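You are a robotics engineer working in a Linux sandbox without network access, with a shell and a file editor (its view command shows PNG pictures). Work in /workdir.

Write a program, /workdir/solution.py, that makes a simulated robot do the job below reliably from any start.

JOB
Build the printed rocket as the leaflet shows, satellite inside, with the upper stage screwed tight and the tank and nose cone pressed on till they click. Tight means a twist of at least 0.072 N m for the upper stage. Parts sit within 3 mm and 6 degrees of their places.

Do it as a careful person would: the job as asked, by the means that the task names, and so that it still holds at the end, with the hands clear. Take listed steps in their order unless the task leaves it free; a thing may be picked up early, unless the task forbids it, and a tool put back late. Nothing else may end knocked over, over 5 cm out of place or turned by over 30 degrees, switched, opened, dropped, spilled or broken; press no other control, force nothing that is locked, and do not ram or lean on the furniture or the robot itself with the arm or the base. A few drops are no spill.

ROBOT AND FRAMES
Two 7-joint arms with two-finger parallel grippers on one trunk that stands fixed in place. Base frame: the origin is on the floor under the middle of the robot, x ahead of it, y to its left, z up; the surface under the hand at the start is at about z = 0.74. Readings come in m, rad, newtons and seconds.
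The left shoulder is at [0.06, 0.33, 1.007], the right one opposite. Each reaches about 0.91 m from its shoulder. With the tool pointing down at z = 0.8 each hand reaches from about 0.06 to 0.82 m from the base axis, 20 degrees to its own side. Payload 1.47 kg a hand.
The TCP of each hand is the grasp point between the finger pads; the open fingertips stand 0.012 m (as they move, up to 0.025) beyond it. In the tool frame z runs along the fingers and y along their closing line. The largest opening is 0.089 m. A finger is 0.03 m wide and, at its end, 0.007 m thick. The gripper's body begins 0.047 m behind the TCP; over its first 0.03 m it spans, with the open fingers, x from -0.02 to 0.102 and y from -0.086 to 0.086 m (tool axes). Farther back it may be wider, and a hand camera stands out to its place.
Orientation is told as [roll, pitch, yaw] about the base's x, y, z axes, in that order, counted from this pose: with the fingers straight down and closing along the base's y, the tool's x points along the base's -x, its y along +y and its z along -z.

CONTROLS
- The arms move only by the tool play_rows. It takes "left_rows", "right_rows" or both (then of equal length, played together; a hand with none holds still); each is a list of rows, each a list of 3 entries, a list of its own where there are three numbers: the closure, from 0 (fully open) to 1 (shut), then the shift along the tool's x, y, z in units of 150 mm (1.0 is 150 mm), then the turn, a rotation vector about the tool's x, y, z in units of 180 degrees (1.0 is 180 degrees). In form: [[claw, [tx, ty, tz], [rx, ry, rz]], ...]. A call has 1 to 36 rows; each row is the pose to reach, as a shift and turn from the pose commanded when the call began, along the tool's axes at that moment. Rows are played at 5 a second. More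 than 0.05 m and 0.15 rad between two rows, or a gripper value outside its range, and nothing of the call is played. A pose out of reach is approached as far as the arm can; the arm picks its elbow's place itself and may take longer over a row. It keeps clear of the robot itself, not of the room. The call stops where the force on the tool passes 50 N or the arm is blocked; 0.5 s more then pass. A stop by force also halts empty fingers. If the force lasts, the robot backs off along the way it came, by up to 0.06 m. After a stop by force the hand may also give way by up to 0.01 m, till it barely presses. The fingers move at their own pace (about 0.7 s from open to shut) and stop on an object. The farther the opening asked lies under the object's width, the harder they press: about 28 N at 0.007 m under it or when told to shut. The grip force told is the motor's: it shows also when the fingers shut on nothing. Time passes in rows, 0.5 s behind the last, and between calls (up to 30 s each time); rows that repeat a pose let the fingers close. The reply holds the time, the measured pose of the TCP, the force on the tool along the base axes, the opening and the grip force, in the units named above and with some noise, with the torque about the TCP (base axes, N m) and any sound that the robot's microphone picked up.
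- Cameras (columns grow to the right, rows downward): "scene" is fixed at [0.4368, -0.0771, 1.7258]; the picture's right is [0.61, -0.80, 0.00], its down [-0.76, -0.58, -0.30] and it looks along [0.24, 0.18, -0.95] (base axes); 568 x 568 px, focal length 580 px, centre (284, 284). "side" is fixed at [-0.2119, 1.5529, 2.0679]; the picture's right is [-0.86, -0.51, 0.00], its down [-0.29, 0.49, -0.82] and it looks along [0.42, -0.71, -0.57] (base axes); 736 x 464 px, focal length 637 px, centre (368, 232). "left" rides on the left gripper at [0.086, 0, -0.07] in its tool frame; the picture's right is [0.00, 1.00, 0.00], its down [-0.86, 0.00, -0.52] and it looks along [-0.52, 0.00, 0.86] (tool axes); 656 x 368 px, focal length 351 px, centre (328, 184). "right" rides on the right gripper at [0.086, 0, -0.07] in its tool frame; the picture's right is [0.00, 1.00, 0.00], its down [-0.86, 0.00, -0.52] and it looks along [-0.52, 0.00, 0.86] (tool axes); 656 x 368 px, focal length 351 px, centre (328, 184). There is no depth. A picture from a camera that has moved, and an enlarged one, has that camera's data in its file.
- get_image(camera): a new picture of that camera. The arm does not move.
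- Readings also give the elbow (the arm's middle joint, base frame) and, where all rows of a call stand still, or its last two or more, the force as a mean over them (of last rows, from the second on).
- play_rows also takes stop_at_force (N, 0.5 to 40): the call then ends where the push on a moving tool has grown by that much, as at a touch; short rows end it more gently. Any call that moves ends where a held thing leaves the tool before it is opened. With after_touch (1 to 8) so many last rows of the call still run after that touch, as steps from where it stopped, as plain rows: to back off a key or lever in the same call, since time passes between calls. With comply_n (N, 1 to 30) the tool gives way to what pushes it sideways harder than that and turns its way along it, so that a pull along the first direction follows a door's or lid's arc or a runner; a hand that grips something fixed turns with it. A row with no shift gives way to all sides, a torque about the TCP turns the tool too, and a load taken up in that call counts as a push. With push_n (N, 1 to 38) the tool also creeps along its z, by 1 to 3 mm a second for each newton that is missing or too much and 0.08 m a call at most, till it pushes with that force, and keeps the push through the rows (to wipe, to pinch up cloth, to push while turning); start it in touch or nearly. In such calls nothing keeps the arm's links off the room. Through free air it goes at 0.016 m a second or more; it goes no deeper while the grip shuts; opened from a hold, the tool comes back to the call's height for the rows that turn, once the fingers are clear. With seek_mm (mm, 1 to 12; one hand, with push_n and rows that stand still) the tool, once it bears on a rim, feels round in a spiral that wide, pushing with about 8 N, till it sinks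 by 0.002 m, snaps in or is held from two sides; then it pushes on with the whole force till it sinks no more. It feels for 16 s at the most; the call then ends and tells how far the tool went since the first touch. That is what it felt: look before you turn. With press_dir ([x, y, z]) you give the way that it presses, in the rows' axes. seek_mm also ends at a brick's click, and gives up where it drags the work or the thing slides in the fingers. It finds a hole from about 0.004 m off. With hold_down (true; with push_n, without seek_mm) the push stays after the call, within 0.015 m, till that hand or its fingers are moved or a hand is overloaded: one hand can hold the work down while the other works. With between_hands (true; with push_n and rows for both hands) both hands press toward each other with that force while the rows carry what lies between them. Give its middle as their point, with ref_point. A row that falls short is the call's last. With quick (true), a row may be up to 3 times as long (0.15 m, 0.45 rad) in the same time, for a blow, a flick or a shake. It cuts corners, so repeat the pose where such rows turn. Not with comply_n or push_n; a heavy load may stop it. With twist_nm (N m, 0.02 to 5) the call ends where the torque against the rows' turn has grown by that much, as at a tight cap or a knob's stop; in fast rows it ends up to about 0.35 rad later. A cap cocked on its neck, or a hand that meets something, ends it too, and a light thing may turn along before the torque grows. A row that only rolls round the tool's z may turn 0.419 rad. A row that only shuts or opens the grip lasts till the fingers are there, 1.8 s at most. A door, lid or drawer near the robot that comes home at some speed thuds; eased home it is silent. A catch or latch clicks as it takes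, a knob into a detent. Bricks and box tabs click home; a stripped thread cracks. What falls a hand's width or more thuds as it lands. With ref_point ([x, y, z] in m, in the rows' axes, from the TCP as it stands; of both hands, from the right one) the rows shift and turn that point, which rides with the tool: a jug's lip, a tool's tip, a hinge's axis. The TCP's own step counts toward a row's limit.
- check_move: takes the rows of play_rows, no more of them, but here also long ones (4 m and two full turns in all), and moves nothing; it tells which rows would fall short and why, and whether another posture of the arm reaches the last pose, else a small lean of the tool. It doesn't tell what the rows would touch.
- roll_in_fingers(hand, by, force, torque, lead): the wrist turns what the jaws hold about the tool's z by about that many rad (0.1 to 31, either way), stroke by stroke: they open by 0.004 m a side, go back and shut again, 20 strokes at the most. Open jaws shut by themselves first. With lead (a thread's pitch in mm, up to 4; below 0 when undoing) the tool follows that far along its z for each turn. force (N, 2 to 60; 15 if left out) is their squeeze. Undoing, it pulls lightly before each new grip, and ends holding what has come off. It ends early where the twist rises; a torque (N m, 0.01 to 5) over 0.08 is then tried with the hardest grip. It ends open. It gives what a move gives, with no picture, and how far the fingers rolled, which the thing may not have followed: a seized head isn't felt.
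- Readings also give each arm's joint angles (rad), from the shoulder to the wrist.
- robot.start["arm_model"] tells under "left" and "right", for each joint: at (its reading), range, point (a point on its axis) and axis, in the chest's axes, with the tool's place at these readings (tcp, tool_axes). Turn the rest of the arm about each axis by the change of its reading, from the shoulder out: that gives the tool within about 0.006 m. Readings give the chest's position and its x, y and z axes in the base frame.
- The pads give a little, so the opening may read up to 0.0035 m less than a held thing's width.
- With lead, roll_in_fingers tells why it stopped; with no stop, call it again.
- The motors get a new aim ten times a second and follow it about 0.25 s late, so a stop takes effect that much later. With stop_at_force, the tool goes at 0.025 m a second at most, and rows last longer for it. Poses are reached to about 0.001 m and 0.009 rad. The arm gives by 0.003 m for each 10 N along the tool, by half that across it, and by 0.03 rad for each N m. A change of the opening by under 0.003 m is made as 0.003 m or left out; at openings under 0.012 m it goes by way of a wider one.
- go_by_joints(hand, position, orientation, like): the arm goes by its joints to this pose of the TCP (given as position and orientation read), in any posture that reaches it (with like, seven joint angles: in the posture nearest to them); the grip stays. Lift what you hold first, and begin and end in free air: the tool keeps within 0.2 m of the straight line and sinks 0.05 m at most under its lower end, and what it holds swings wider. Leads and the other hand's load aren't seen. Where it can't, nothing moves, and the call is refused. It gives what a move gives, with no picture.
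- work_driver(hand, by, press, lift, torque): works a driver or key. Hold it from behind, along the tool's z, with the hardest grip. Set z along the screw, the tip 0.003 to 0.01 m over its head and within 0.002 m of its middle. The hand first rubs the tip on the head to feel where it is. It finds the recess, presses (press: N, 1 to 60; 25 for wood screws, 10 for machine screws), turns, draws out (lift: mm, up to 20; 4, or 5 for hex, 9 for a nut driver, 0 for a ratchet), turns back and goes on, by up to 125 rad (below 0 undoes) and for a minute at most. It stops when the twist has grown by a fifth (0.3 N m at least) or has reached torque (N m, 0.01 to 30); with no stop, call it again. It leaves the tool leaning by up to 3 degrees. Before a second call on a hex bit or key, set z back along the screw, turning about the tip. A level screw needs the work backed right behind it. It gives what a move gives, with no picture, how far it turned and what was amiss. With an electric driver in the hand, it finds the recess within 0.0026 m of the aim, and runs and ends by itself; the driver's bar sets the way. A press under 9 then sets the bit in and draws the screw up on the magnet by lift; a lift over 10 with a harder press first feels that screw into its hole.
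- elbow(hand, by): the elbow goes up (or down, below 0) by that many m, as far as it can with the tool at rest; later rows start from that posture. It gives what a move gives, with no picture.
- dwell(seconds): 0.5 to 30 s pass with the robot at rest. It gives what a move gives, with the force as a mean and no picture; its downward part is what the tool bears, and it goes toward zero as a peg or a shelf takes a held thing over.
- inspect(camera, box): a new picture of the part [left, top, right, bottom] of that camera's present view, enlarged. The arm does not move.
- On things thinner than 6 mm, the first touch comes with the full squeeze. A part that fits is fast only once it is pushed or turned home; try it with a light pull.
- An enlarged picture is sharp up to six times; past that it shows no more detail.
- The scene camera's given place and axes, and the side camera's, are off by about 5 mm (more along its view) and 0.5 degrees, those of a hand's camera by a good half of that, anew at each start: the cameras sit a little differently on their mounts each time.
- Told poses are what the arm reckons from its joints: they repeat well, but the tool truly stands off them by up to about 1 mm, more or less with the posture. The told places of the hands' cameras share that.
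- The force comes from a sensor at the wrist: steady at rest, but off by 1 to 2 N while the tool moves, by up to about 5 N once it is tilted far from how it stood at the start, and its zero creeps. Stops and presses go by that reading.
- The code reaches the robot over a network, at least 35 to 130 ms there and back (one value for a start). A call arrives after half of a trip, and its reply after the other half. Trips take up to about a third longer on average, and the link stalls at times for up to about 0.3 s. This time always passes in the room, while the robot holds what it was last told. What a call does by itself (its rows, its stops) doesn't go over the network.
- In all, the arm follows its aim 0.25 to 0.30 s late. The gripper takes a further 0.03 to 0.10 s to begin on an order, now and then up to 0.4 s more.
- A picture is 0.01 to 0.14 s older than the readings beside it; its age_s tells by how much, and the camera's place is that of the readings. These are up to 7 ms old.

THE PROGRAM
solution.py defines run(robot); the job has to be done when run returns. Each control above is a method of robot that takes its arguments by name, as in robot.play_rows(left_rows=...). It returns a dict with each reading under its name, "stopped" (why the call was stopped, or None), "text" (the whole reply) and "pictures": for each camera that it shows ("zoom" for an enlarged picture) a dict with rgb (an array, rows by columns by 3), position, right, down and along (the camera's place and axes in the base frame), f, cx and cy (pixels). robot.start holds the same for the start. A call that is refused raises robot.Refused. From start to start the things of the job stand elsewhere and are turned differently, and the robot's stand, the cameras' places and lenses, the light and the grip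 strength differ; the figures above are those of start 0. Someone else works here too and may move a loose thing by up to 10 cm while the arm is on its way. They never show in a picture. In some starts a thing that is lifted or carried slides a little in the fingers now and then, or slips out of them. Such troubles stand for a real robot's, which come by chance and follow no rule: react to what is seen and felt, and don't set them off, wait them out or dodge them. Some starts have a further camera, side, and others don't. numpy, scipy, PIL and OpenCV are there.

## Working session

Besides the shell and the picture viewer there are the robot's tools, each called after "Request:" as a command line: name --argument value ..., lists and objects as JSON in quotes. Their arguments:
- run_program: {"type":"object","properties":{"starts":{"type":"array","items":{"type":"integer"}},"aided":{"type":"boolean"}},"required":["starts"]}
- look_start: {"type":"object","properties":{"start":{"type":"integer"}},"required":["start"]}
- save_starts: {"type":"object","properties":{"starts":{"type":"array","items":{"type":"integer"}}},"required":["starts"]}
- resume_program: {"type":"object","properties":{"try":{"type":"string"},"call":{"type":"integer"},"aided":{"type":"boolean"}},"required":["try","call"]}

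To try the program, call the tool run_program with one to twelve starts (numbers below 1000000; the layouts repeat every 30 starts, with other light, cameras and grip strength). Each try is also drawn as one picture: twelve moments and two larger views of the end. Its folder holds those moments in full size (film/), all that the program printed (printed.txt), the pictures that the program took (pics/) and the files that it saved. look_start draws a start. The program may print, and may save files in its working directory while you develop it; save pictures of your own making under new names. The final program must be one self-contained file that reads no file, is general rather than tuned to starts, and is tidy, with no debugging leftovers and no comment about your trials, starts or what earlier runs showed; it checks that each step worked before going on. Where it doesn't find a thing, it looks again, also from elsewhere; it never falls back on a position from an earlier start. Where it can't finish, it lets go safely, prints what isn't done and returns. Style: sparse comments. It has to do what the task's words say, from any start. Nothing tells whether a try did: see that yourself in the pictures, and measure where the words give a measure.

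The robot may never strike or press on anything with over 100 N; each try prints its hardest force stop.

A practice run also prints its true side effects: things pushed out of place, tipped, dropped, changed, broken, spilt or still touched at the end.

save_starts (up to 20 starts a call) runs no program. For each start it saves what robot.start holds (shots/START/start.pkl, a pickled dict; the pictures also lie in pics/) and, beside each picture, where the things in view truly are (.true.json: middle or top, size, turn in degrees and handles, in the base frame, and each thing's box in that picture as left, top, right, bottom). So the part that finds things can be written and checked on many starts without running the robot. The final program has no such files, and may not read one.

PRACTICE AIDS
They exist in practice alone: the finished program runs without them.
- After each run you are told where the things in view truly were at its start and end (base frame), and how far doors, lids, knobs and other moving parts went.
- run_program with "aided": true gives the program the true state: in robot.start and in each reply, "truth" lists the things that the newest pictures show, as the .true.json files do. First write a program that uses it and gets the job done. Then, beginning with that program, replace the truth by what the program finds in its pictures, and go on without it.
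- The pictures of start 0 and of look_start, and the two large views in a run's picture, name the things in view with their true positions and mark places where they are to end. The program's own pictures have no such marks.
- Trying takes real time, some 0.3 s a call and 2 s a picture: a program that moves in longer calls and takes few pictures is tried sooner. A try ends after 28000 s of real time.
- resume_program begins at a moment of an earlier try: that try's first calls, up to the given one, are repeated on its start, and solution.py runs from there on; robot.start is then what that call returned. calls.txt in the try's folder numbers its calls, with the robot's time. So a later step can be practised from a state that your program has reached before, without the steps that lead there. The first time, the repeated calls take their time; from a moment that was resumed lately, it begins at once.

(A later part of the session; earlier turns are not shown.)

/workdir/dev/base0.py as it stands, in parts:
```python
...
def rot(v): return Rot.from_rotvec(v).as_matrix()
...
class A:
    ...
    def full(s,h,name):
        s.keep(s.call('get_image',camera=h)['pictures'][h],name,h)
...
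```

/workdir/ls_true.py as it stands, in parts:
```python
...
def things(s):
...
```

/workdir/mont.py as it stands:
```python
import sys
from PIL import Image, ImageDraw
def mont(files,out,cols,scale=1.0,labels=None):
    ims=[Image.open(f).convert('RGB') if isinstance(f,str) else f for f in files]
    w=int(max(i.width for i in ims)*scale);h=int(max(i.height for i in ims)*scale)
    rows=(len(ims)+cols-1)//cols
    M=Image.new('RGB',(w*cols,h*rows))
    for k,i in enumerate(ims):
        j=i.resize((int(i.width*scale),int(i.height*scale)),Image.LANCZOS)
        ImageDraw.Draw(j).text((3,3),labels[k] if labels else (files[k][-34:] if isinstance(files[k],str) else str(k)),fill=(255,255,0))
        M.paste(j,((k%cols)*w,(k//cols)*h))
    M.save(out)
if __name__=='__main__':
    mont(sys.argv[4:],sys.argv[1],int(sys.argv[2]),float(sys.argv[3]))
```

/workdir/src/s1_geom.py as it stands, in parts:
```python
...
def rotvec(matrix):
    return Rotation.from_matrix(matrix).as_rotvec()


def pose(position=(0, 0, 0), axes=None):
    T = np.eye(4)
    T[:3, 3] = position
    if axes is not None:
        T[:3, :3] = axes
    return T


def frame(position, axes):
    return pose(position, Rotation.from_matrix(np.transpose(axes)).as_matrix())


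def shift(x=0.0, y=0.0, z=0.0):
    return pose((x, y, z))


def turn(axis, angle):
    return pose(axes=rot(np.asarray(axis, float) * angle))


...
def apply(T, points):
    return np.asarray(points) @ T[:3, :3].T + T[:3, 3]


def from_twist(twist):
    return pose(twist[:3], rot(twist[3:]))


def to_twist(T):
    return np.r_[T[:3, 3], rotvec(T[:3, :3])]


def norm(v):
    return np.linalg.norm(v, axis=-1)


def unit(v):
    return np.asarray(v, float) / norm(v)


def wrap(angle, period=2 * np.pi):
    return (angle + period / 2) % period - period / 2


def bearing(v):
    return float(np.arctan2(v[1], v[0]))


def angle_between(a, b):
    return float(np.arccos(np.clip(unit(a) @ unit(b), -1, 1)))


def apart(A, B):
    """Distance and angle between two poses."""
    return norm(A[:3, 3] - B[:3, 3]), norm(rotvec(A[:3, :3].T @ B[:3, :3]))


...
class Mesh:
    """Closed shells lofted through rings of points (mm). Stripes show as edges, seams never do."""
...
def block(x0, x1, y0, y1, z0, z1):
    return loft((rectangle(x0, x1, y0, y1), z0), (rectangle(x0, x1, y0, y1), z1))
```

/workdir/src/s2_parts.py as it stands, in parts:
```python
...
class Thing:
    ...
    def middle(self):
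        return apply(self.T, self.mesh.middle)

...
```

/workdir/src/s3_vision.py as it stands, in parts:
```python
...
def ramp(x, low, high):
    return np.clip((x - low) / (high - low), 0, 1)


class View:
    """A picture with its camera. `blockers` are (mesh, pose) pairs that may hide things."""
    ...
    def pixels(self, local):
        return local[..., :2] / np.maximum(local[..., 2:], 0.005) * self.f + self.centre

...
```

View /workdir/v/a.png

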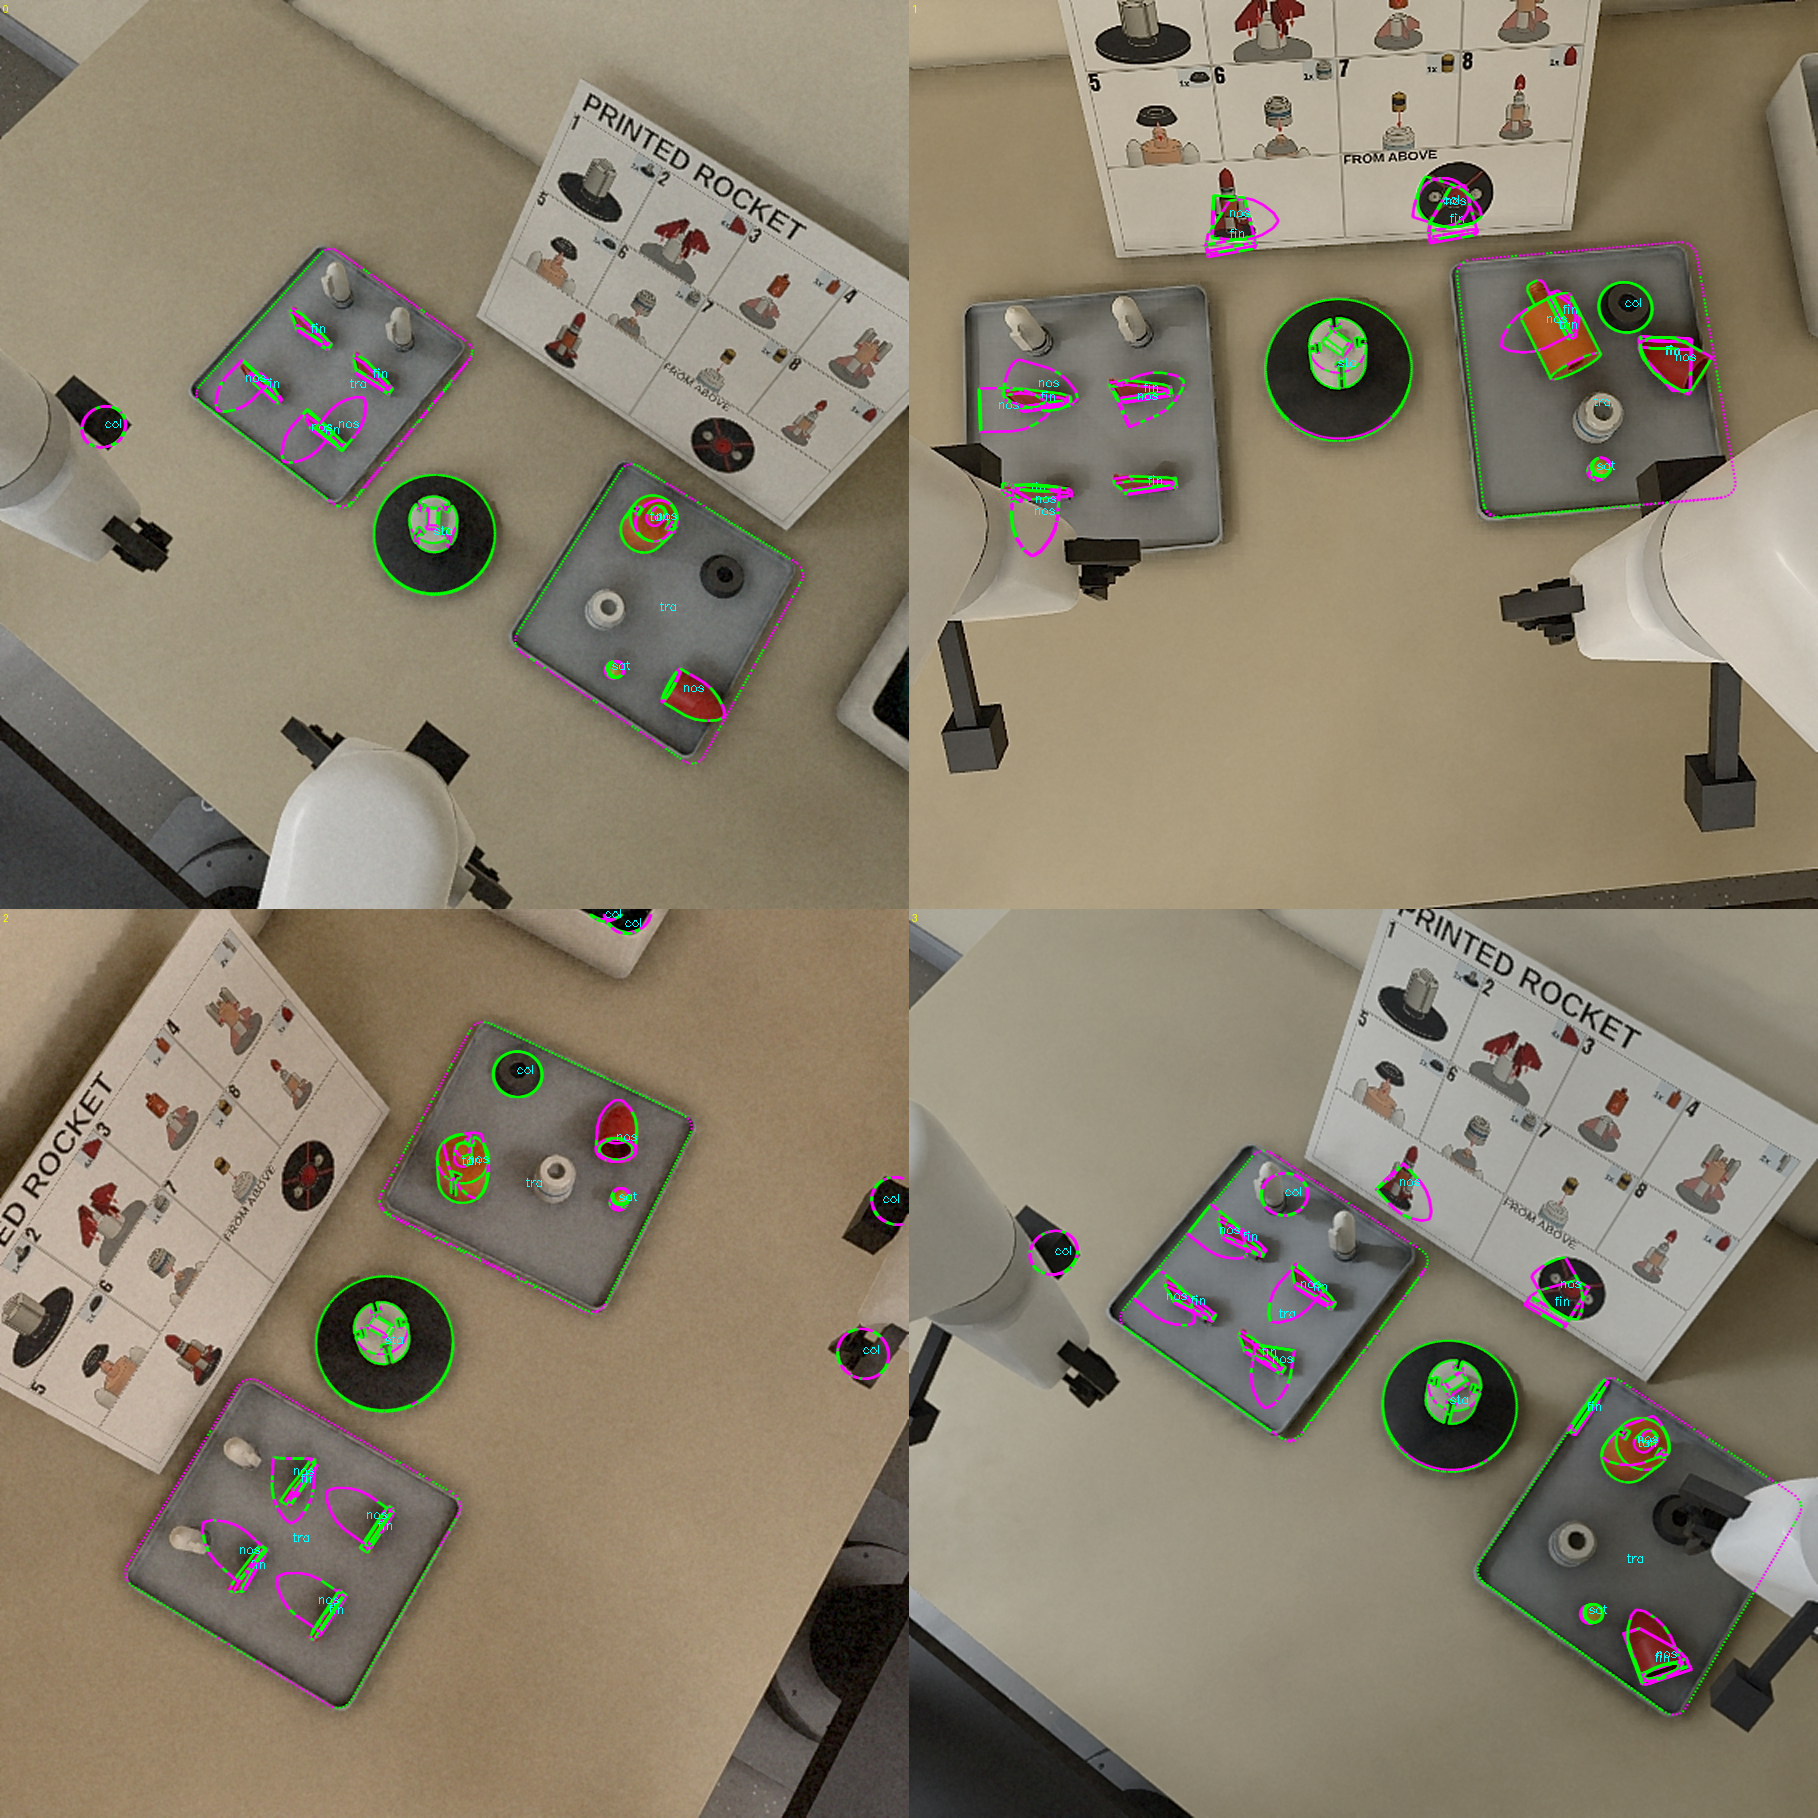

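```bash
cd /workdir && python3 - <<'EOF'
import pickle,numpy as np
d=pickle.load(open('shots/1/start.pkl','rb'))
np.set_printoptions(precision=3,suppress=True,linewidth=200)
for h in('left','right'):
    m=d['arm_model'][h]; print(np.array(m['range']).T); print(np.array(m['point'])); print(np.array(m['axis'])); print(m['tcp'],m['at'])
print([k for k in d]); print(d['text'][:1500])
EOF
head -30 runs/006_start0/printed.txt | cut -c1-600; head -20 runs/006_start0/calls.txt | cut -c1-300
```

```text
[[-3.054 -2.025 -3.054 -0.052 -3.054 -1.658 -3.054]
 [ 3.054  2.059  3.054  3.159  3.054  3.107  3.054]]
[[0.06  0.33  0.   ]
 [0.06  0.33  0.   ]
 [0.031 0.345 0.291]
 [0.077 0.32  0.297]
 [0.383 0.149 0.273]
 [0.383 0.149 0.273]
 [0.449 0.113 0.176]]
[[ 0.     0.    -1.   ]
 [ 0.457  0.889  0.   ]
 [ 0.099 -0.051 -0.994]
 [ 0.486  0.874  0.004]
 [-0.838  0.465  0.286]
 [ 0.485  0.875  0.   ]
 [ 0.001 -0.001  1.   ]]
[0.4493, 0.1126, 0.0266] [0.47508, -0.11118, 0.03264, 1.9717, 0.00349, 1.28177, -2.6344]
[[-3.054 -2.025 -3.054 -0.052 -3.054 -1.658 -3.054]
 [ 3.054  2.059  3.054  3.159  3.054  3.107  3.054]]
[[ 0.06  -0.33   0.   ]
 [ 0.06  -0.33   0.   ]
 [ 0.018 -0.51   0.227]
 [ 0.058 -0.488  0.252]
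 [ 0.336 -0.293  0.344]
 [ 0.336 -0.293  0.344]
 [ 0.393 -0.244  0.247]]
[[ 0.     0.     1.   ]
 [-0.973  0.23   0.   ]
 [-0.145 -0.614  0.776]
 [-0.612  0.672  0.417]
 [ 0.758  0.649  0.064]
 [-0.651  0.759  0.   ]
 [ 0.     0.    -1.   ]]
[0.3933, -0.2437, 0.0976] [1.33919, -0.68242, -0.72361, 2.04727, -0.43162, 1.63468, -2.43316]
['stopped', 'text', 'time', 'left_position', 'left_orientation', 'left_ft_force', 'left_moment', 'left_width', 'left_grip_force', 'left_joint angles', 'left_elbow', 'right_position', 'right_orientation', 'right_ft_force', 'right_moment', 'right_width', 'right_grip_force', 'right_joint angles', 'right_elbow', 'chest position', 'chest axes', 'pictures', 'arm_model']
time: 0.0
left_position: [0.4491, 0.1127, 1.0336]
left_orientation: [0.0, 0.0, 0.002]
left_ft_force: [0.0, 0.0, 0.0]
left_moment: [0.0, 0.0, 0.0]
left_width: 0.0888
left_grip_force: 0.0
left_joint angles: [0.475, -0.112, 0.033, 1.972, 0.003, 1.281, -2.634]
left_elbow: [0.077, 0.3201, 1.3039]
right_position: [0.3933, -0.2436, 1.1046]
right_orientation: [0.0, 0.0, 0.0]
right_ft_force: [0.0, 0.0, 0.0]
right_moment: [0.0, 0.0, 0.0]
right_width: 0.0888
right_grip_force: 0.0
right_joint angles: [1.339, -0.682, -0.724, 2.047, -0.431, 1.635, -2.433]
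right_elbow: [0.0589, -0.4882, 1.2589]
chest position: [-0.0001, -0.0001, 1.0071]
chest axes: [[1.0, 0.0004, 0.0], [-0.0004, 1.0, 0.0], [0.0, 0.0, 1.0]]
first [-0.7  0.2 -0.6] [25 14 79 66 45  2 15]
x.2 [ 0.1  0.1 -0.5] [23 14 81 66 49  2 12]
x.2 [ 0.1  0.1 -0.5] [23 14 81 66 49  2 12]
x.2 [-0.8 -0.5 -0.6] [25 14 81 66 47  1 15]
x.2 [-0.8 -0.5 -0.6] [25 14 81 66 47  1 15]
x.2 [-0.8 -0.5 -0.6] [25 14 81 66 47  1 15]
x.2 [-0.8 -0.5 -0.6] [25 14 81 66 47  1 15]
x.2 [-0.8 -0.5 -0.6] [25 14 81 66 47  1 15]
x.2 [-2.5 -0.4  0.7] [32  7 77 72 42  1 20]
x.2 [-2.4 -0.4  0.5] [32  7 77 72 42  1 20]
x.2 [-2.4 -0.4  0.6] [32  7 77 72 42  1 20]
x.2 [-2.4 -0.4  0.6] [32  7 77 72 42  1 20]
x.2 [-2.4 -0.4  0.6] [32  7 77 72 42  1 20]
x.2 [-2.4 -0.4  0.6] [32  7 77 72 42  1 20]
x.2 [-3.  -1.1  0.5] [34  5 77 72 40  1 22]
x.2 [-3.  -1.1  0.5] [34  5 77 72 40  1 22]
x.2 [-2.9 -1.1  0.5] [34  5 77 72 40  1 22]
-x.4 [-2.9 -1.1  0.5] [34  5 77 72 40  1 22]
-x.4 [-3.  -1.1  0.5] [34  5 77 72 40  1 22]
-x.4 [-2.1 -0.2  0.2] [30  7 77 72 42  1 20]
-x.4 [-2.2 -0.2  0.2] [30  7 77 72 42  1 20]
-x.4 [-0.7 -0.3  0.4] [25 10 81 66 43  2 17]
-x.4 [-0.8 -0.5  0.4] [25 10 81 66 43  2 17]
-x.4 [-0.8 -0.5  0.4] [25 10 81 66 43  2 17]
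-x.4 [-0.1  0.3  0.4] [21 10 82 65 43  2 15]
back [3. 0. 0.] [0.  0.2 0.2] [20 10 84 65 42  2 17]
back [0. 3. 0.] [-0.6  0.3  0.1] [20  7 86 68 40  1 19]
back [ 0.  0. -3.] [-0.5 -0.7 -0.3] [16  8 91 65 40  1 20]
back [-3.  0.  0.] [-0.2  0.1 -0.2] [13  7 93 66 38 99 20]
back [ 0.  0. -3.] [-0.2  0.2 -0.2] [11  5 95 66 35 99 22]
1 2.1 s play_rows
2 4.5 s play_rows
3 5.3 s play_rows
4 6.1 s play_rows
5 6.9 s play_rows
6 7.8 s play_rows
7 8.6 s play_rows
8 9.4 s play_rows
9 10.2 s play_rows
10 11.1 s play_rows
11 11.9 s play_rows
12 12.7 s play_rows
13 13.5 s play_rows
14 14.4 s play_rows
15 15.2 s play_rows
16 16.0 s play_rows
17 16.8 s play_rows
18 17.6 s play_rows
19 18.5 s play_rows
20 19.3 s play_rows
```

```bash
cd /workdir && cat > src/s4_arm.py <<'EOF'
# ---------------------------------------------------------------- arms

DOWN = pose(axes=np.diag([-1.0, 1.0, -1.0]))
OPEN = 0.0888


class Setback(Exception):
    """A step did not work out; the robot is fit to go on."""


def fingertip(width):
    """How far the fingertips stand beyond the TCP; they swing forward as they close."""
    return np.sqrt(0.055 ** 2 - (width / 2 - 0.009) ** 2) - 0.030


@lru_cache(None)
def gripper(width_mm):
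    """Boxes (x0, x1, y0, y1, z0, z1 in mm) around the hand, those of the fingers first."""
    half, tip = width_mm / 2, fingertip(width_mm * MM) / MM
    finger = [(16, half, half + 7, tip - 40, tip), (9, half, half + 14, tip - 42, tip - 9),
              (14, half, half + 19, -55, tip - 40), (7, half + 14, 54 + 0.39 * width_mm, -75, tip - 54)]
    return [(-x, x, *sorted((s * y0, s * y1)), z0, z1) for x, y0, y1, z0, z1 in finger for s in (1, -1)] + [
        (-28, 28, -53, 53, -100, -47), (-39, 39, -53, 53, -200, -85),
        (30, 114, -13, 13, -130, -67), (-59, -30, -18, 18, -121, -83)]


@lru_cache(None)
def finger_mesh(width_mm):
    return Mesh(*[block(*box) for box in gripper(width_mm)[:6]])


@lru_cache(None)
def gripper_points(width_mm):
    grids = [product(*[np.linspace(a, b, int((b - a) / 9) + 2) for a, b in np.reshape(box, (3, 2))])
             for box in gripper(width_mm)]
    return np.array([point for grid in grids for point in grid]) * MM


class Chain:
    """One arm's kinematics, from the model that the robot tells."""

    def __init__(self, model, chest):
        self.at, self.limits = np.array(model['at']), np.array(model['range'])
        self.points = apply(chest, model['point'])
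        self.axes = np.array([unit(a) for a in model['axis']]) @ chest[:3, :3].T
        self.tool = chest @ frame(model['tcp'], model['tool_axes'])
        self.shoulder = self.points[0]
        self.side = np.sign(self.shoulder[1])

    def forward(self, q):
        """The tool's pose, and each joint's place and axis."""
        R, t = np.eye(3), np.zeros(3)
        points, axes = np.empty((7, 3)), np.empty((7, 3))
        for i, step in enumerate(rot(self.axes * (q - self.at)[:, None])):
            points[i], axes[i] = R @ self.points[i] + t, R @ self.axes[i]
            R = R @ step
            t = points[i] - R @ self.points[i]
        return pose(t, R) @ self.tool, points, axes

    def solve(self, T, seed):
        """Joint angles for a pose, with the third joint left as in the seed; None if out of range."""
        q, free = np.array(seed, float), [0, 1, 3, 4, 5, 6]
        for _ in range(25):
            now, points, axes = self.forward(q)
            error = np.r_[T[:3, 3] - now[:3, 3], 0.3 * rotvec(T[:3, :3] @ now[:3, :3].T)]
            if np.abs(error).max() < 2e-4:
                q = wrap(q)
                margin = min((q - self.limits[:, 0]).min(), (self.limits[:, 1] - q).min())
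                return q if margin > 0.1 and q[3] > 0.6 else None
            J = np.c_[np.cross(axes, now[:3, 3] - points), 0.3 * axes][free].T
            step = J.T @ np.linalg.solve(J @ J.T + 1e-4 * np.eye(6), error)
            q[free] += step / max(1.0, np.abs(step).max() / 0.6)
        return None

    def postures(self, T):
        """Elbow-up postures that reach a pose, the plainest first."""
        wrist = apply(T, (0, 0, -0.247)) - self.shoulder
        if not 0.18 < norm(wrist) < 0.73:
            return
        for swivel in (0.0, -0.6, 0.6, -1.1, 1.1):
            seed = np.array([-self.side * bearing(wrist), 0.5, swivel, 1.6, 0, 1.1, 0])
            seed[6] = -self.side * bearing(self.forward(seed)[0][:3, :3].T @ T[:3, 0])
            q = self.solve(T, seed)
            if q is not None:
                yield q

    def reaches(self, *poses):
        """A posture for the first pose from which the others are a short move away, or None."""
        for q in self.postures(poses[0]):
            rest = [self.solve(T, q) for T in poses[1:]]
            if all(other is not None and np.abs(other - q).max() < 1.0 for other in rest):
                return q
        return None


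class Arm:
    def __init__(self, robot, readings, name):
        self.robot, self.readings, self.name = robot, readings, name
        self.chain = Chain(readings['arm_model'][name], frame(readings['chest position'], readings['chest axes']))
        self.aim, self.claw = self.T, 0.0
        self.lens = View(robot.start['pictures'][name])
        self.mount = inv(self.T) @ self.lens.T
        self.correction, self.calibrated = np.eye(4), False
        self.load, self.grasp, self.grip_width = None, None, 0.0
        self.parked = False

    def reading(self, what):
        return np.array(self.readings[f'{self.name}_{what}'], float)

    @property
    def T(self):
        axes = Rotation.from_euler('xyz', self.reading('orientation')).as_matrix()
        return pose(self.reading('position'), axes) @ DOWN

    @property
    def joints(self):
        return self.reading('joint angles')

    @property
    def width(self):
        return float(np.clip(self.reading('width'), 0, OPEN))

    @property
    def held(self):
        """The load as a thing in the room. `grasp` is the tool's pose in the load's frame."""
        return Thing(self.load, self.T @ inv(self.grasp))

    def call(self, control, **arguments):
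        try:
            reply = getattr(self.robot, control)(**arguments)
        except self.robot.Refused as refusal:
            raise Setback(f'{control} was refused: {refusal}') from refusal
        self.readings.update({k: v for k, v in reply.items() if k.startswith(('left_', 'right_'))})
        return reply

    def arrived(self, reply, target):
        """Keeps track of the commanded pose, from which rows are counted."""
        self.parked = False
        miss = to_twist(inv(target) @ self.T)
        self.aim = self.T if reply['stopped'] or norm(miss[:3]) > 3 * MM else target @ from_twist(miss / 2)
        return reply

    def glide(self, target, step=0.03, rest=0, **options):
        """Moves the tool in a straight line, `step` metres a row."""
        twist = to_twist(inv(self.aim) @ target)
        count = int(min(36 - rest, max(norm(twist[:3]) / step, norm(twist[3:]) / 0.12) + 0.999)) or 1
        rows = [[self.claw, list(twist[:3] * k / count / 0.15), list(twist[3:] * k / count / np.pi)]
                for k in [*range(1, count + 1), *[count] * rest]]
        return self.arrived(self.call('play_rows', **{f'{self.name}_rows': rows}, **options), target)

    def swing_to(self, q):
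        target = self.chain.forward(q)[0]
        orientation = Rotation.from_matrix((target @ DOWN)[:3, :3]).as_euler('xyz')
        return self.arrived(self.call('go_by_joints', hand=self.name, position=list(target[:3, 3]),
                                      orientation=list(orientation), like=list(q)), target)

    def set_width(self, width):
        self.claw = float(np.clip(1 - width / OPEN, 0, 1))
        return self.call('play_rows', **{f'{self.name}_rows': [[self.claw, [0, 0, 0], [0, 0, 0]]]})

    def look(self, point=None, radius=0.0):
        """A picture from the hand's camera, enlarged around a point if one is given."""
        box = None
        if point is not None:
            local = apply(inv(self.T @ self.mount), point)
            px, half = self.lens.pixels(local), max(31, radius * self.lens.f / max(local[2], 0.02))
            half = np.minimum(half * self.lens.size / self.lens.size[1], self.lens.size / 2)
            px = np.clip(px, half, self.lens.size - half)
            box = [int(v) for v in np.r_[px - half, px + half]]
        if box is None:
            picture = self.call('get_image', camera=self.name)['pictures'][self.name]
        else:
            picture = self.call('inspect', camera=self.name, box=box)['pictures']['zoom']
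        return View(picture, self.correction, [(finger_mesh(round(self.width / MM)), self.T)])
EOF
cat > src/s5_plan.py <<'EOF'
# ---------------------------------------------------------------- planning

class Space:
    """What a hand has to keep clear of: things, the floor, and the leaflet leaning back behind the trays."""

    def __init__(self, things, back, extra=()):
        self.things, self.back = things, back
        self.points = np.concatenate([[(9, 9, 9)], *[apply(t.T, t.mesh.points) for t in things], *extra])
        self.tree = cKDTree(self.points)

    def floor(self, points):
        points = np.asarray(points)
        level = np.full(points.shape[:-1], TABLE)
        for thing in self.things:
            if thing.kind in (TRAY, STAND):
                local = np.abs(apply(inv(thing.T), points)[..., :2])
                on = (local < (0.12, 0.11)).all(axis=-1) if thing.kind is TRAY else norm(local) < 0.065
                level = np.where(on, TABLE + (TRAY_FLOOR if thing.kind is TRAY else 11 * MM), level)
        return level

    def above_floor(self, points):
        return (points[:, 2] - self.floor(points)).min()

    def before_leaflet(self, points):
        return ((self.back - points[:, 0]) * np.cos(28 * DEG) + (points[:, 2] - TABLE) * np.sin(28 * DEG)).min()

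    def hand_gaps(self, T, width):
        """The hand's distance from the nearest obstacle and from the floor."""
        boxes = np.reshape(gripper(round(width / MM)), (-1, 3, 2)) * MM
        corners = apply(T, boxes[:, range(3), list(product((0, 1), repeat=3))].reshape(-1, 3))
        local = apply(inv(T), self.points[norm(self.points - apply(T, (0, 0, -0.06))) < 0.16])[:, None]
        outside = np.maximum(np.maximum(boxes[..., 0] - local, local - boxes[..., 1]), 0)
        nearest = np.sqrt((outside ** 2).sum(axis=2).min(initial=1.0))
        return min(nearest, self.before_leaflet(corners)), self.above_floor(corners)

    def load_gap(self, mesh, T):
        points = apply(T, mesh.points[::3])
        return min(self.tree.query(points, distance_upper_bound=0.05)[0].min(),
                   self.above_floor(points), self.before_leaflet(points))

    def gap(self, arm, q, width):
        """The least clearance of arm, hand and load in a posture."""
        T, joints, _ = arm.chain.forward(q)
        limb = np.r_[np.linspace(joints[3], joints[5], 8), np.linspace(joints[5], joints[6], 4)]
        gaps = [self.tree.query(limb)[0].min(), self.above_floor(limb), self.before_leaflet(limb)]
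        gaps = [min(gaps) - 0.065, *self.hand_gaps(T, width)]
        return min(gaps + [self.load_gap(arm.load.mesh, T @ inv(arm.grasp))] if arm.load else gaps)


def raised(chain, q, z):
    """The posture with the tool lifted to a height, drawn in toward the shoulder where it has to be."""
    T = chain.forward(q)[0]
    if T[2, 3] > z - 5 * MM:
        return q
    inward = unit((chain.shoulder - T[:3, 3]) * (1, 1, 0))
    for draw in np.arange(0, 0.15, 0.02):
        lifted = chain.solve(pose(inward * draw + EZ * (z - T[2, 3])) @ T, q)
        if lifted is not None and np.abs(lifted - q).max() < 1.5:
            return lifted
    return q


def route(arm, goal, space, margin=12 * MM):
    """Postures that lead to a goal posture over the lowest clear path, or None."""
    start, width = arm.joints, arm.width
    ends = [(arm.chain.forward(q)[0][:3, 3], space.gap(arm, q, width)) for q in (start, goal)]

    def clear(q):
        here = arm.chain.forward(q)[0][:3, 3]
        needed = min(margin, *[0.7 * gap + 0.1 * norm(here - place) for place, gap in ends])
        return space.gap(arm, q, width) >= needed

    low = min(place[2] for place, _ in ends)
    for lift in (0, 0.02, 0.04, 0.06, 0.09, 0.12, 0.16, 0.2, 0.25):
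        path = [start, raised(arm.chain, start, low + lift), raised(arm.chain, goal, low + lift), goal]
        legs = [(a, b) for a, b in zip(path, path[1:]) if a is not b]
        if all(clear(q) for a, b in legs for q in np.linspace(a, b, int(norm((b - a)[:6]) * 30 + abs(b - a)[6] * 7) + 3)[1:-1]):
            return [b for _, b in legs]
    return None


Grasp = namedtuple('Grasp', 'cost G hold opening low')


def grasp_poses(holds):
    for hold in holds:
        for spin, pitch in product(hold.spins, hold.pitches):
            yield hold, (pose(np.array(hold.point) * MM) @ turn(EZ, spin * DEG) @ DOWN @ turn(EY, pitch * DEG)
                         @ shift(z=hold.depth * MM - fingertip(hold.width * MM)))


def grasps(arm, thing, holds, space, steepest=36 * DEG):
    """Grasps of a thing that have room for the hand, the most convenient first."""
    options = []
    for hold, G in grasp_poses(holds):
        T = thing.T @ G
        tilt = angle_between(T[:3, 2], -EZ)
        if tilt > steepest:
            continue
        for spare in (14 * MM, 7 * MM):
            opening = hold.width * MM + spare
            gap, height = space.hand_gaps(T, opening)
            if gap > 1.2 * MM and height > -1.5 * MM:
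                gap = min(gap, *[space.hand_gaps(T @ shift(z=-back), opening)[0] for back in (0.02, 0.045)])
                outward = unit((T[:3, 3] - arm.chain.shoulder)[:2])
                cost = (tilt / (12 * DEG) + 8 * MM / (gap + 0.1 * MM) + 4 * MM / spare
                        + 0.4 * apart(T, arm.T)[1] + 2 * ramp(-T[:2, 0] @ outward, 0.7, 1))
                if gap > 1.2 * MM:
                    options.append(Grasp(cost, G, hold, opening, height < 3 * MM))
    return sorted(options, key=lambda grasp: grasp.cost)
EOF
cat > dev/t_plan.py <<'EOF'
from lib import *
import time,os
os.chdir('/workdir')
from ls_true import things
NAME={'rocket stand':STAND,'rocket fin':FIN,'rocket booster':BOOSTER,'fuel tank':TANK,'rocket collar':COLLAR,'upper stage':UPPER,'model satellite':SATELLITE,'nose cone':CONE,'fin tray':TRAY,'rocket section tray':TRAY}
class R: pass
def world(s):
    out=[]
    for t in things(s):
        k=NAME.get(t['name'])
        if not k: continue
        yaw=t['yaw']*DEG+(np.pi/2 if k is TRAY else 0)
        T=pose(t['centre'])@turn(EZ,yaw)@turn(EY,t['tilt']*DEG)@pose(-k.mesh.middle)
        out.append(Thing(k,T))
    return out
if __name__=='__main__':
  for s in map(int,sys.argv[1:]):
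    d=pickle.load(open(f'shots/{s}/start.pkl','rb')); r=R(); r.start=d
    A={h:Arm(r,d,h) for h in('left','right')}
    W=world(s); back=max([t.middle[0]+.12 for t in W if t.kind is TRAY]+[t.middle[0]+.03 for t in W if t.kind is BOOSTER]+[t.middle[0]+.065 for t in W if t.kind is STAND]+[t.middle[0]+.2 for t in W if t.kind is SATELLITE])
    row=[]; t0=time.time()
    for k in [STAND,*KIT]:
        for th in sorted([t for t in W if t.kind is k],key=lambda t:t.middle[0]):
            W.remove(th); sp=Space(W,back); arm=A['left' if th.middle[1]>0 else 'right']
            gs=grasps(arm,th,k.holds if th.tilt<.5 else k.passes,sp)
            for i,g in enumerate(gs):
                T=th.T@g.G; q=arm.chain.reaches(T@shift(z=-.06),T,shift(z=.03)@T)
                if q is not None: break
            else: row.append(f'{k.name}:NONE({len(gs)})'); continue
            row.append(f'{k.name[:3]}{"L" if th.tilt>.5 else ""}:{angle_between(T[:3,2],-EZ)/DEG:.0f}/{sp.hand_gaps(T,g.opening)[0]*1e3:.0f}/{q[2]:.1f}')
    print(s,*row,round(time.time()-t0,1))
EOF
cd dev && python3 t_plan.py $(seq 0 29)
```

```text
0 sta:0/69/0.0 fin:0/34/0.0 fin:0/34/0.0 fin:NONE(0) fin:NONE(0) tan:0/31/0.0 boo:0/31/0.6 boo:0/43/0.6 col:0/17/0.0 upp:0/32/0.0 sat:0/11/0.0 nosL:9/4/0.0 3.7
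1 sta:0/68/0.0 fin:0/34/0.0 fin:0/34/0.0 fin:NONE(0) fin:NONE(0) tanL:2/18/0.0 boo:0/31/0.0 boo:0/41/0.0 col:0/14/0.0 upp:0/9/0.0 sat:0/9/0.0 nosL:3/7/0.0 1.8
2 sta:0/40/0.0 fin:0/34/0.0 fin:0/34/0.0 fin:NONE(0) fin:NONE(0) tan:0/31/0.0 boo:0/31/-0.6 boo:0/41/0.6 col:0/17/0.0 upp:0/23/0.0 sat:0/11/0.0 nosL:2/50/0.0 3.5
3 sta:8/47/0.0 fin:0/34/0.0 fin:0/34/0.0 fin:NONE(0) fin:NONE(0) tan:0/31/0.0 boo:0/31/-1.1 boo:0/39/0.6 col:0/17/0.0 upp:0/16/0.0 sat:0/11/0.0 nos:0/23/0.0 3.4
4 sta:0/78/0.0 fin:0/34/0.0 fin:0/34/0.0 fin:NONE(0) fin:NONE(0) tanL:2/13/0.0 boo:0/31/0.6 boo:0/41/0.0 col:0/8/0.0 upp:0/31/0.0 sat:0/10/0.0 nos:0/25/0.0 2.0
5 sta:0/123/0.0 fin:0/34/0.0 fin:0/34/0.0 fin:NONE(0) fin:NONE(0) tan:0/24/0.0 boo:0/31/0.6 boo:8/41/0.0 col:0/28/0.0 upp:0/21/0.0 sat:0/16/0.0 nosL:2/77/0.0 3.3
6 sta:0/149/0.0 fin:0/34/0.0 fin:0/34/0.0 fin:NONE(0) fin:NONE(0) tan:0/20/0.0 boo:0/28/-1.1 boo:0/28/0.6 col:0/11/0.0 upp:0/36/0.0 sat:0/42/0.0 nosL:2/105/0.0 2.8
7 sta:0/48/0.0 fin:0/34/0.0 fin:0/34/0.0 fin:NONE(0) fin:NONE(0) tan:0/30/0.0 boo:8/28/-0.6 boo:8/27/0.6 col:0/16/0.0 upp:0/24/0.0 sat:0/23/0.0 nosL:3/114/0.0 2.3
8 sta:0/71/0.0 fin:0/34/0.0 fin:0/34/0.0 fin:NONE(0) fin:NONE(0) tan:0/31/0.0 boo:0/30/0.0 boo:0/38/0.0 col:0/14/0.0 upp:0/28/0.0 sat:0/10/0.0 nosL:2/42/0.0 3.3
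9 sta:0/91/0.0 fin:0/34/0.0 fin:0/34/0.0 fin:NONE(0) fin:NONE(0) tan:0/31/0.0 boo:0/31/0.6 boo:8/44/0.0 col:0/10/0.0 upp:0/14/0.0 sat:0/10/0.0 nosL:2/31/0.0 2.8
10 sta:0/91/0.0 fin:0/34/0.0 fin:0/34/0.0 fin:NONE(0) fin:NONE(0) tan:0/31/0.0 boo:0/31/-0.6 boo:0/41/0.6 col:0/17/0.0 upp:0/20/0.0 sat:0/11/0.0 nosL:2/18/0.0 3.2
11 sta:0/78/0.0 fin:0/34/0.0 fin:0/34/0.0 fin:NONE(0) fin:NONE(0) tanL:2/14/-0.6 boo:0/31/0.6 boo:0/41/0.0 col:0/17/0.0 upp:0/22/0.0 sat:0/11/0.0 nosL:3/35/0.0 2.4
12 sta:0/79/0.0 fin:0/34/0.0 fin:0/34/0.0 fin:NONE(0) fin:NONE(0) tanL:9/17/0.0 boo:0/31/0.0 boo:0/40/0.6 col:0/14/0.0 upp:0/31/0.0 sat:0/10/0.0 nosL:3/9/-0.6 1.7
13 sta:0/83/0.0 fin:0/34/0.0 fin:0/34/0.0 fin:NONE(0) fin:NONE(0) tanL:2/14/0.0 boo:0/31/0.6 boo:0/41/0.0 col:0/14/0.0 upp:0/23/0.0 sat:0/10/0.0 nosL:3/13/0.0 1.8
14 sta:0/69/0.0 fin:0/34/0.0 fin:0/34/0.0 fin:NONE(0) fin:NONE(0) tan:0/31/0.0 boo:0/31/-0.6 boo:0/43/0.6 col:0/11/0.0 upp:0/21/0.0 sat:0/11/0.0 nosL:3/56/0.0 2.8
15 sta:0/72/0.0 fin:0/34/0.0 fin:0/34/0.0 fin:NONE(0) fin:NONE(0) tanL:9/22/0.0 boo:0/31/0.6 boo:0/41/0.0 col:0/14/0.0 upp:0/14/0.0 sat:0/10/0.0 nos:0/25/0.0 2.1
16 sta:0/66/0.0 fin:0/34/0.0 fin:0/34/0.0 fin:NONE(0) fin:NONE(0) tan:0/16/0.0 boo:0/31/0.6 boo:0/41/0.6 col:0/19/0.0 upp:0/45/0.0 sat:0/51/0.0 nosL:3/76/0.0 2.7
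17 sta:0/69/0.0 fin:0/34/0.0 fin:0/34/0.0 fin:NONE(0) fin:NONE(0) tanL:9/13/0.0 boo:0/31/0.6 boo:0/41/0.0 col:0/11/0.0 upp:0/22/0.0 sat:0/11/0.0 nos:0/23/0.0 2.4
18 sta:0/39/0.0 fin:0/34/0.0 fin:0/34/0.0 fin:NONE(0) fin:NONE(0) tanL:2/12/0.0 boo:0/31/-0.6 boo:0/41/0.6 col:0/12/0.0 upp:0/21/0.0 sat:0/11/0.0 nosL:0/63/0.0 1.6
19 sta:0/86/0.0 fin:0/34/0.0 fin:0/34/0.0 fin:NONE(0) fin:NONE(0) tan:0/31/0.0 boo:0/31/-0.6 boo:0/41/0.6 col:0/8/0.0 upp:0/15/0.0 sat:0/14/0.0 nosL:2/27/0.0 2.7
20 sta:0/67/0.0 fin:0/34/0.0 fin:0/34/0.0 fin:NONE(0) fin:NONE(0) tanL:2/18/0.0 boo:0/31/-0.6 boo:0/41/0.6 col:0/19/0.0 upp:0/22/0.0 sat:0/31/0.0 nosL:2/110/0.0 2.0
21 sta:0/84/0.0 fin:0/34/0.0 fin:0/34/0.0 fin:NONE(0) fin:NONE(0) tanL:2/26/0.0 boo:8/30/0.6 boo:8/41/0.0 col:0/15/0.0 upp:0/27/0.0 sat:0/44/0.0 nosL:2/108/0.0 1.8
22 sta:0/72/0.0 fin:0/34/0.0 fin:0/34/0.0 fin:NONE(0) fin:NONE(0) tan:0/25/0.0 boo:0/31/0.6 boo:0/41/0.0 col:0/33/0.0 upp:0/33/0.0 sat:0/13/0.0 nosL:2/14/0.0 3.0
23 sta:0/148/0.0 fin:0/34/0.0 fin:0/34/0.0 fin:NONE(0) fin:NONE(0) tanL:2/15/0.0 boo:16/28/-0.6 boo:16/28/0.6 col:0/33/0.0 upp:0/23/0.0 sat:0/24/0.0 nosL:3/105/0.0 1.9
24 sta:0/132/0.0 fin:0/34/0.0 fin:0/34/0.0 fin:NONE(0) fin:NONE(0) tan:0/10/0.0 boo:0/31/0.6 boo:0/41/0.0 col:0/11/0.0 upp:0/21/0.0 sat:0/64/0.0 nosL:2/93/0.0 2.5
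25 sta:0/87/0.0 fin:0/34/0.0 fin:0/34/0.0 fin:NONE(0) fin:NONE(0) tan:0/30/0.0 boo:0/30/0.0 boo:0/36/0.6 col:0/19/0.0 upp:0/15/0.0 sat:0/9/0.0 nos:0/25/0.0 3.7
26 sta:0/79/0.0 fin:0/33/0.0 fin:0/33/0.0 fin:NONE(0) fin:NONE(0) tanL:2/19/0.0 boo:0/31/0.6 boo:0/40/-0.6 col:0/17/0.0 upp:0/14/0.0 sat:0/10/0.0 nosL:2/32/0.0 1.7
27 sta:0/77/0.0 fin:0/34/0.0 fin:0/34/0.0 fin:NONE(0) fin:NONE(0) tan:0/31/0.0 boo:0/31/-1.1 boo:0/41/0.6 col:0/17/0.0 upp:0/26/0.0 sat:0/11/0.0 nosL:2/31/-0.6 3.3
28 sta:0/88/0.0 fin:0/34/0.0 fin:0/34/0.0 fin:NONE(0) fin:NONE(0) tan:0/30/0.0 boo:0/31/0.6 boo:8/37/0.0 col:0/38/0.0 upp:0/35/0.0 sat:0/19/0.0 nosL:2/146/0.0 2.6
29 sta:0/71/0.0 fin:0/34/0.0 fin:0/34/0.0 fin:NONE(0) fin:NONE(0) tan:0/30/0.0 boo:0/31/-0.6 boo:0/41/0.6 col:0/10/0.0 upp:0/20/0.0 sat:0/11/0.0 nosL:3/56/0.0 2.7
```

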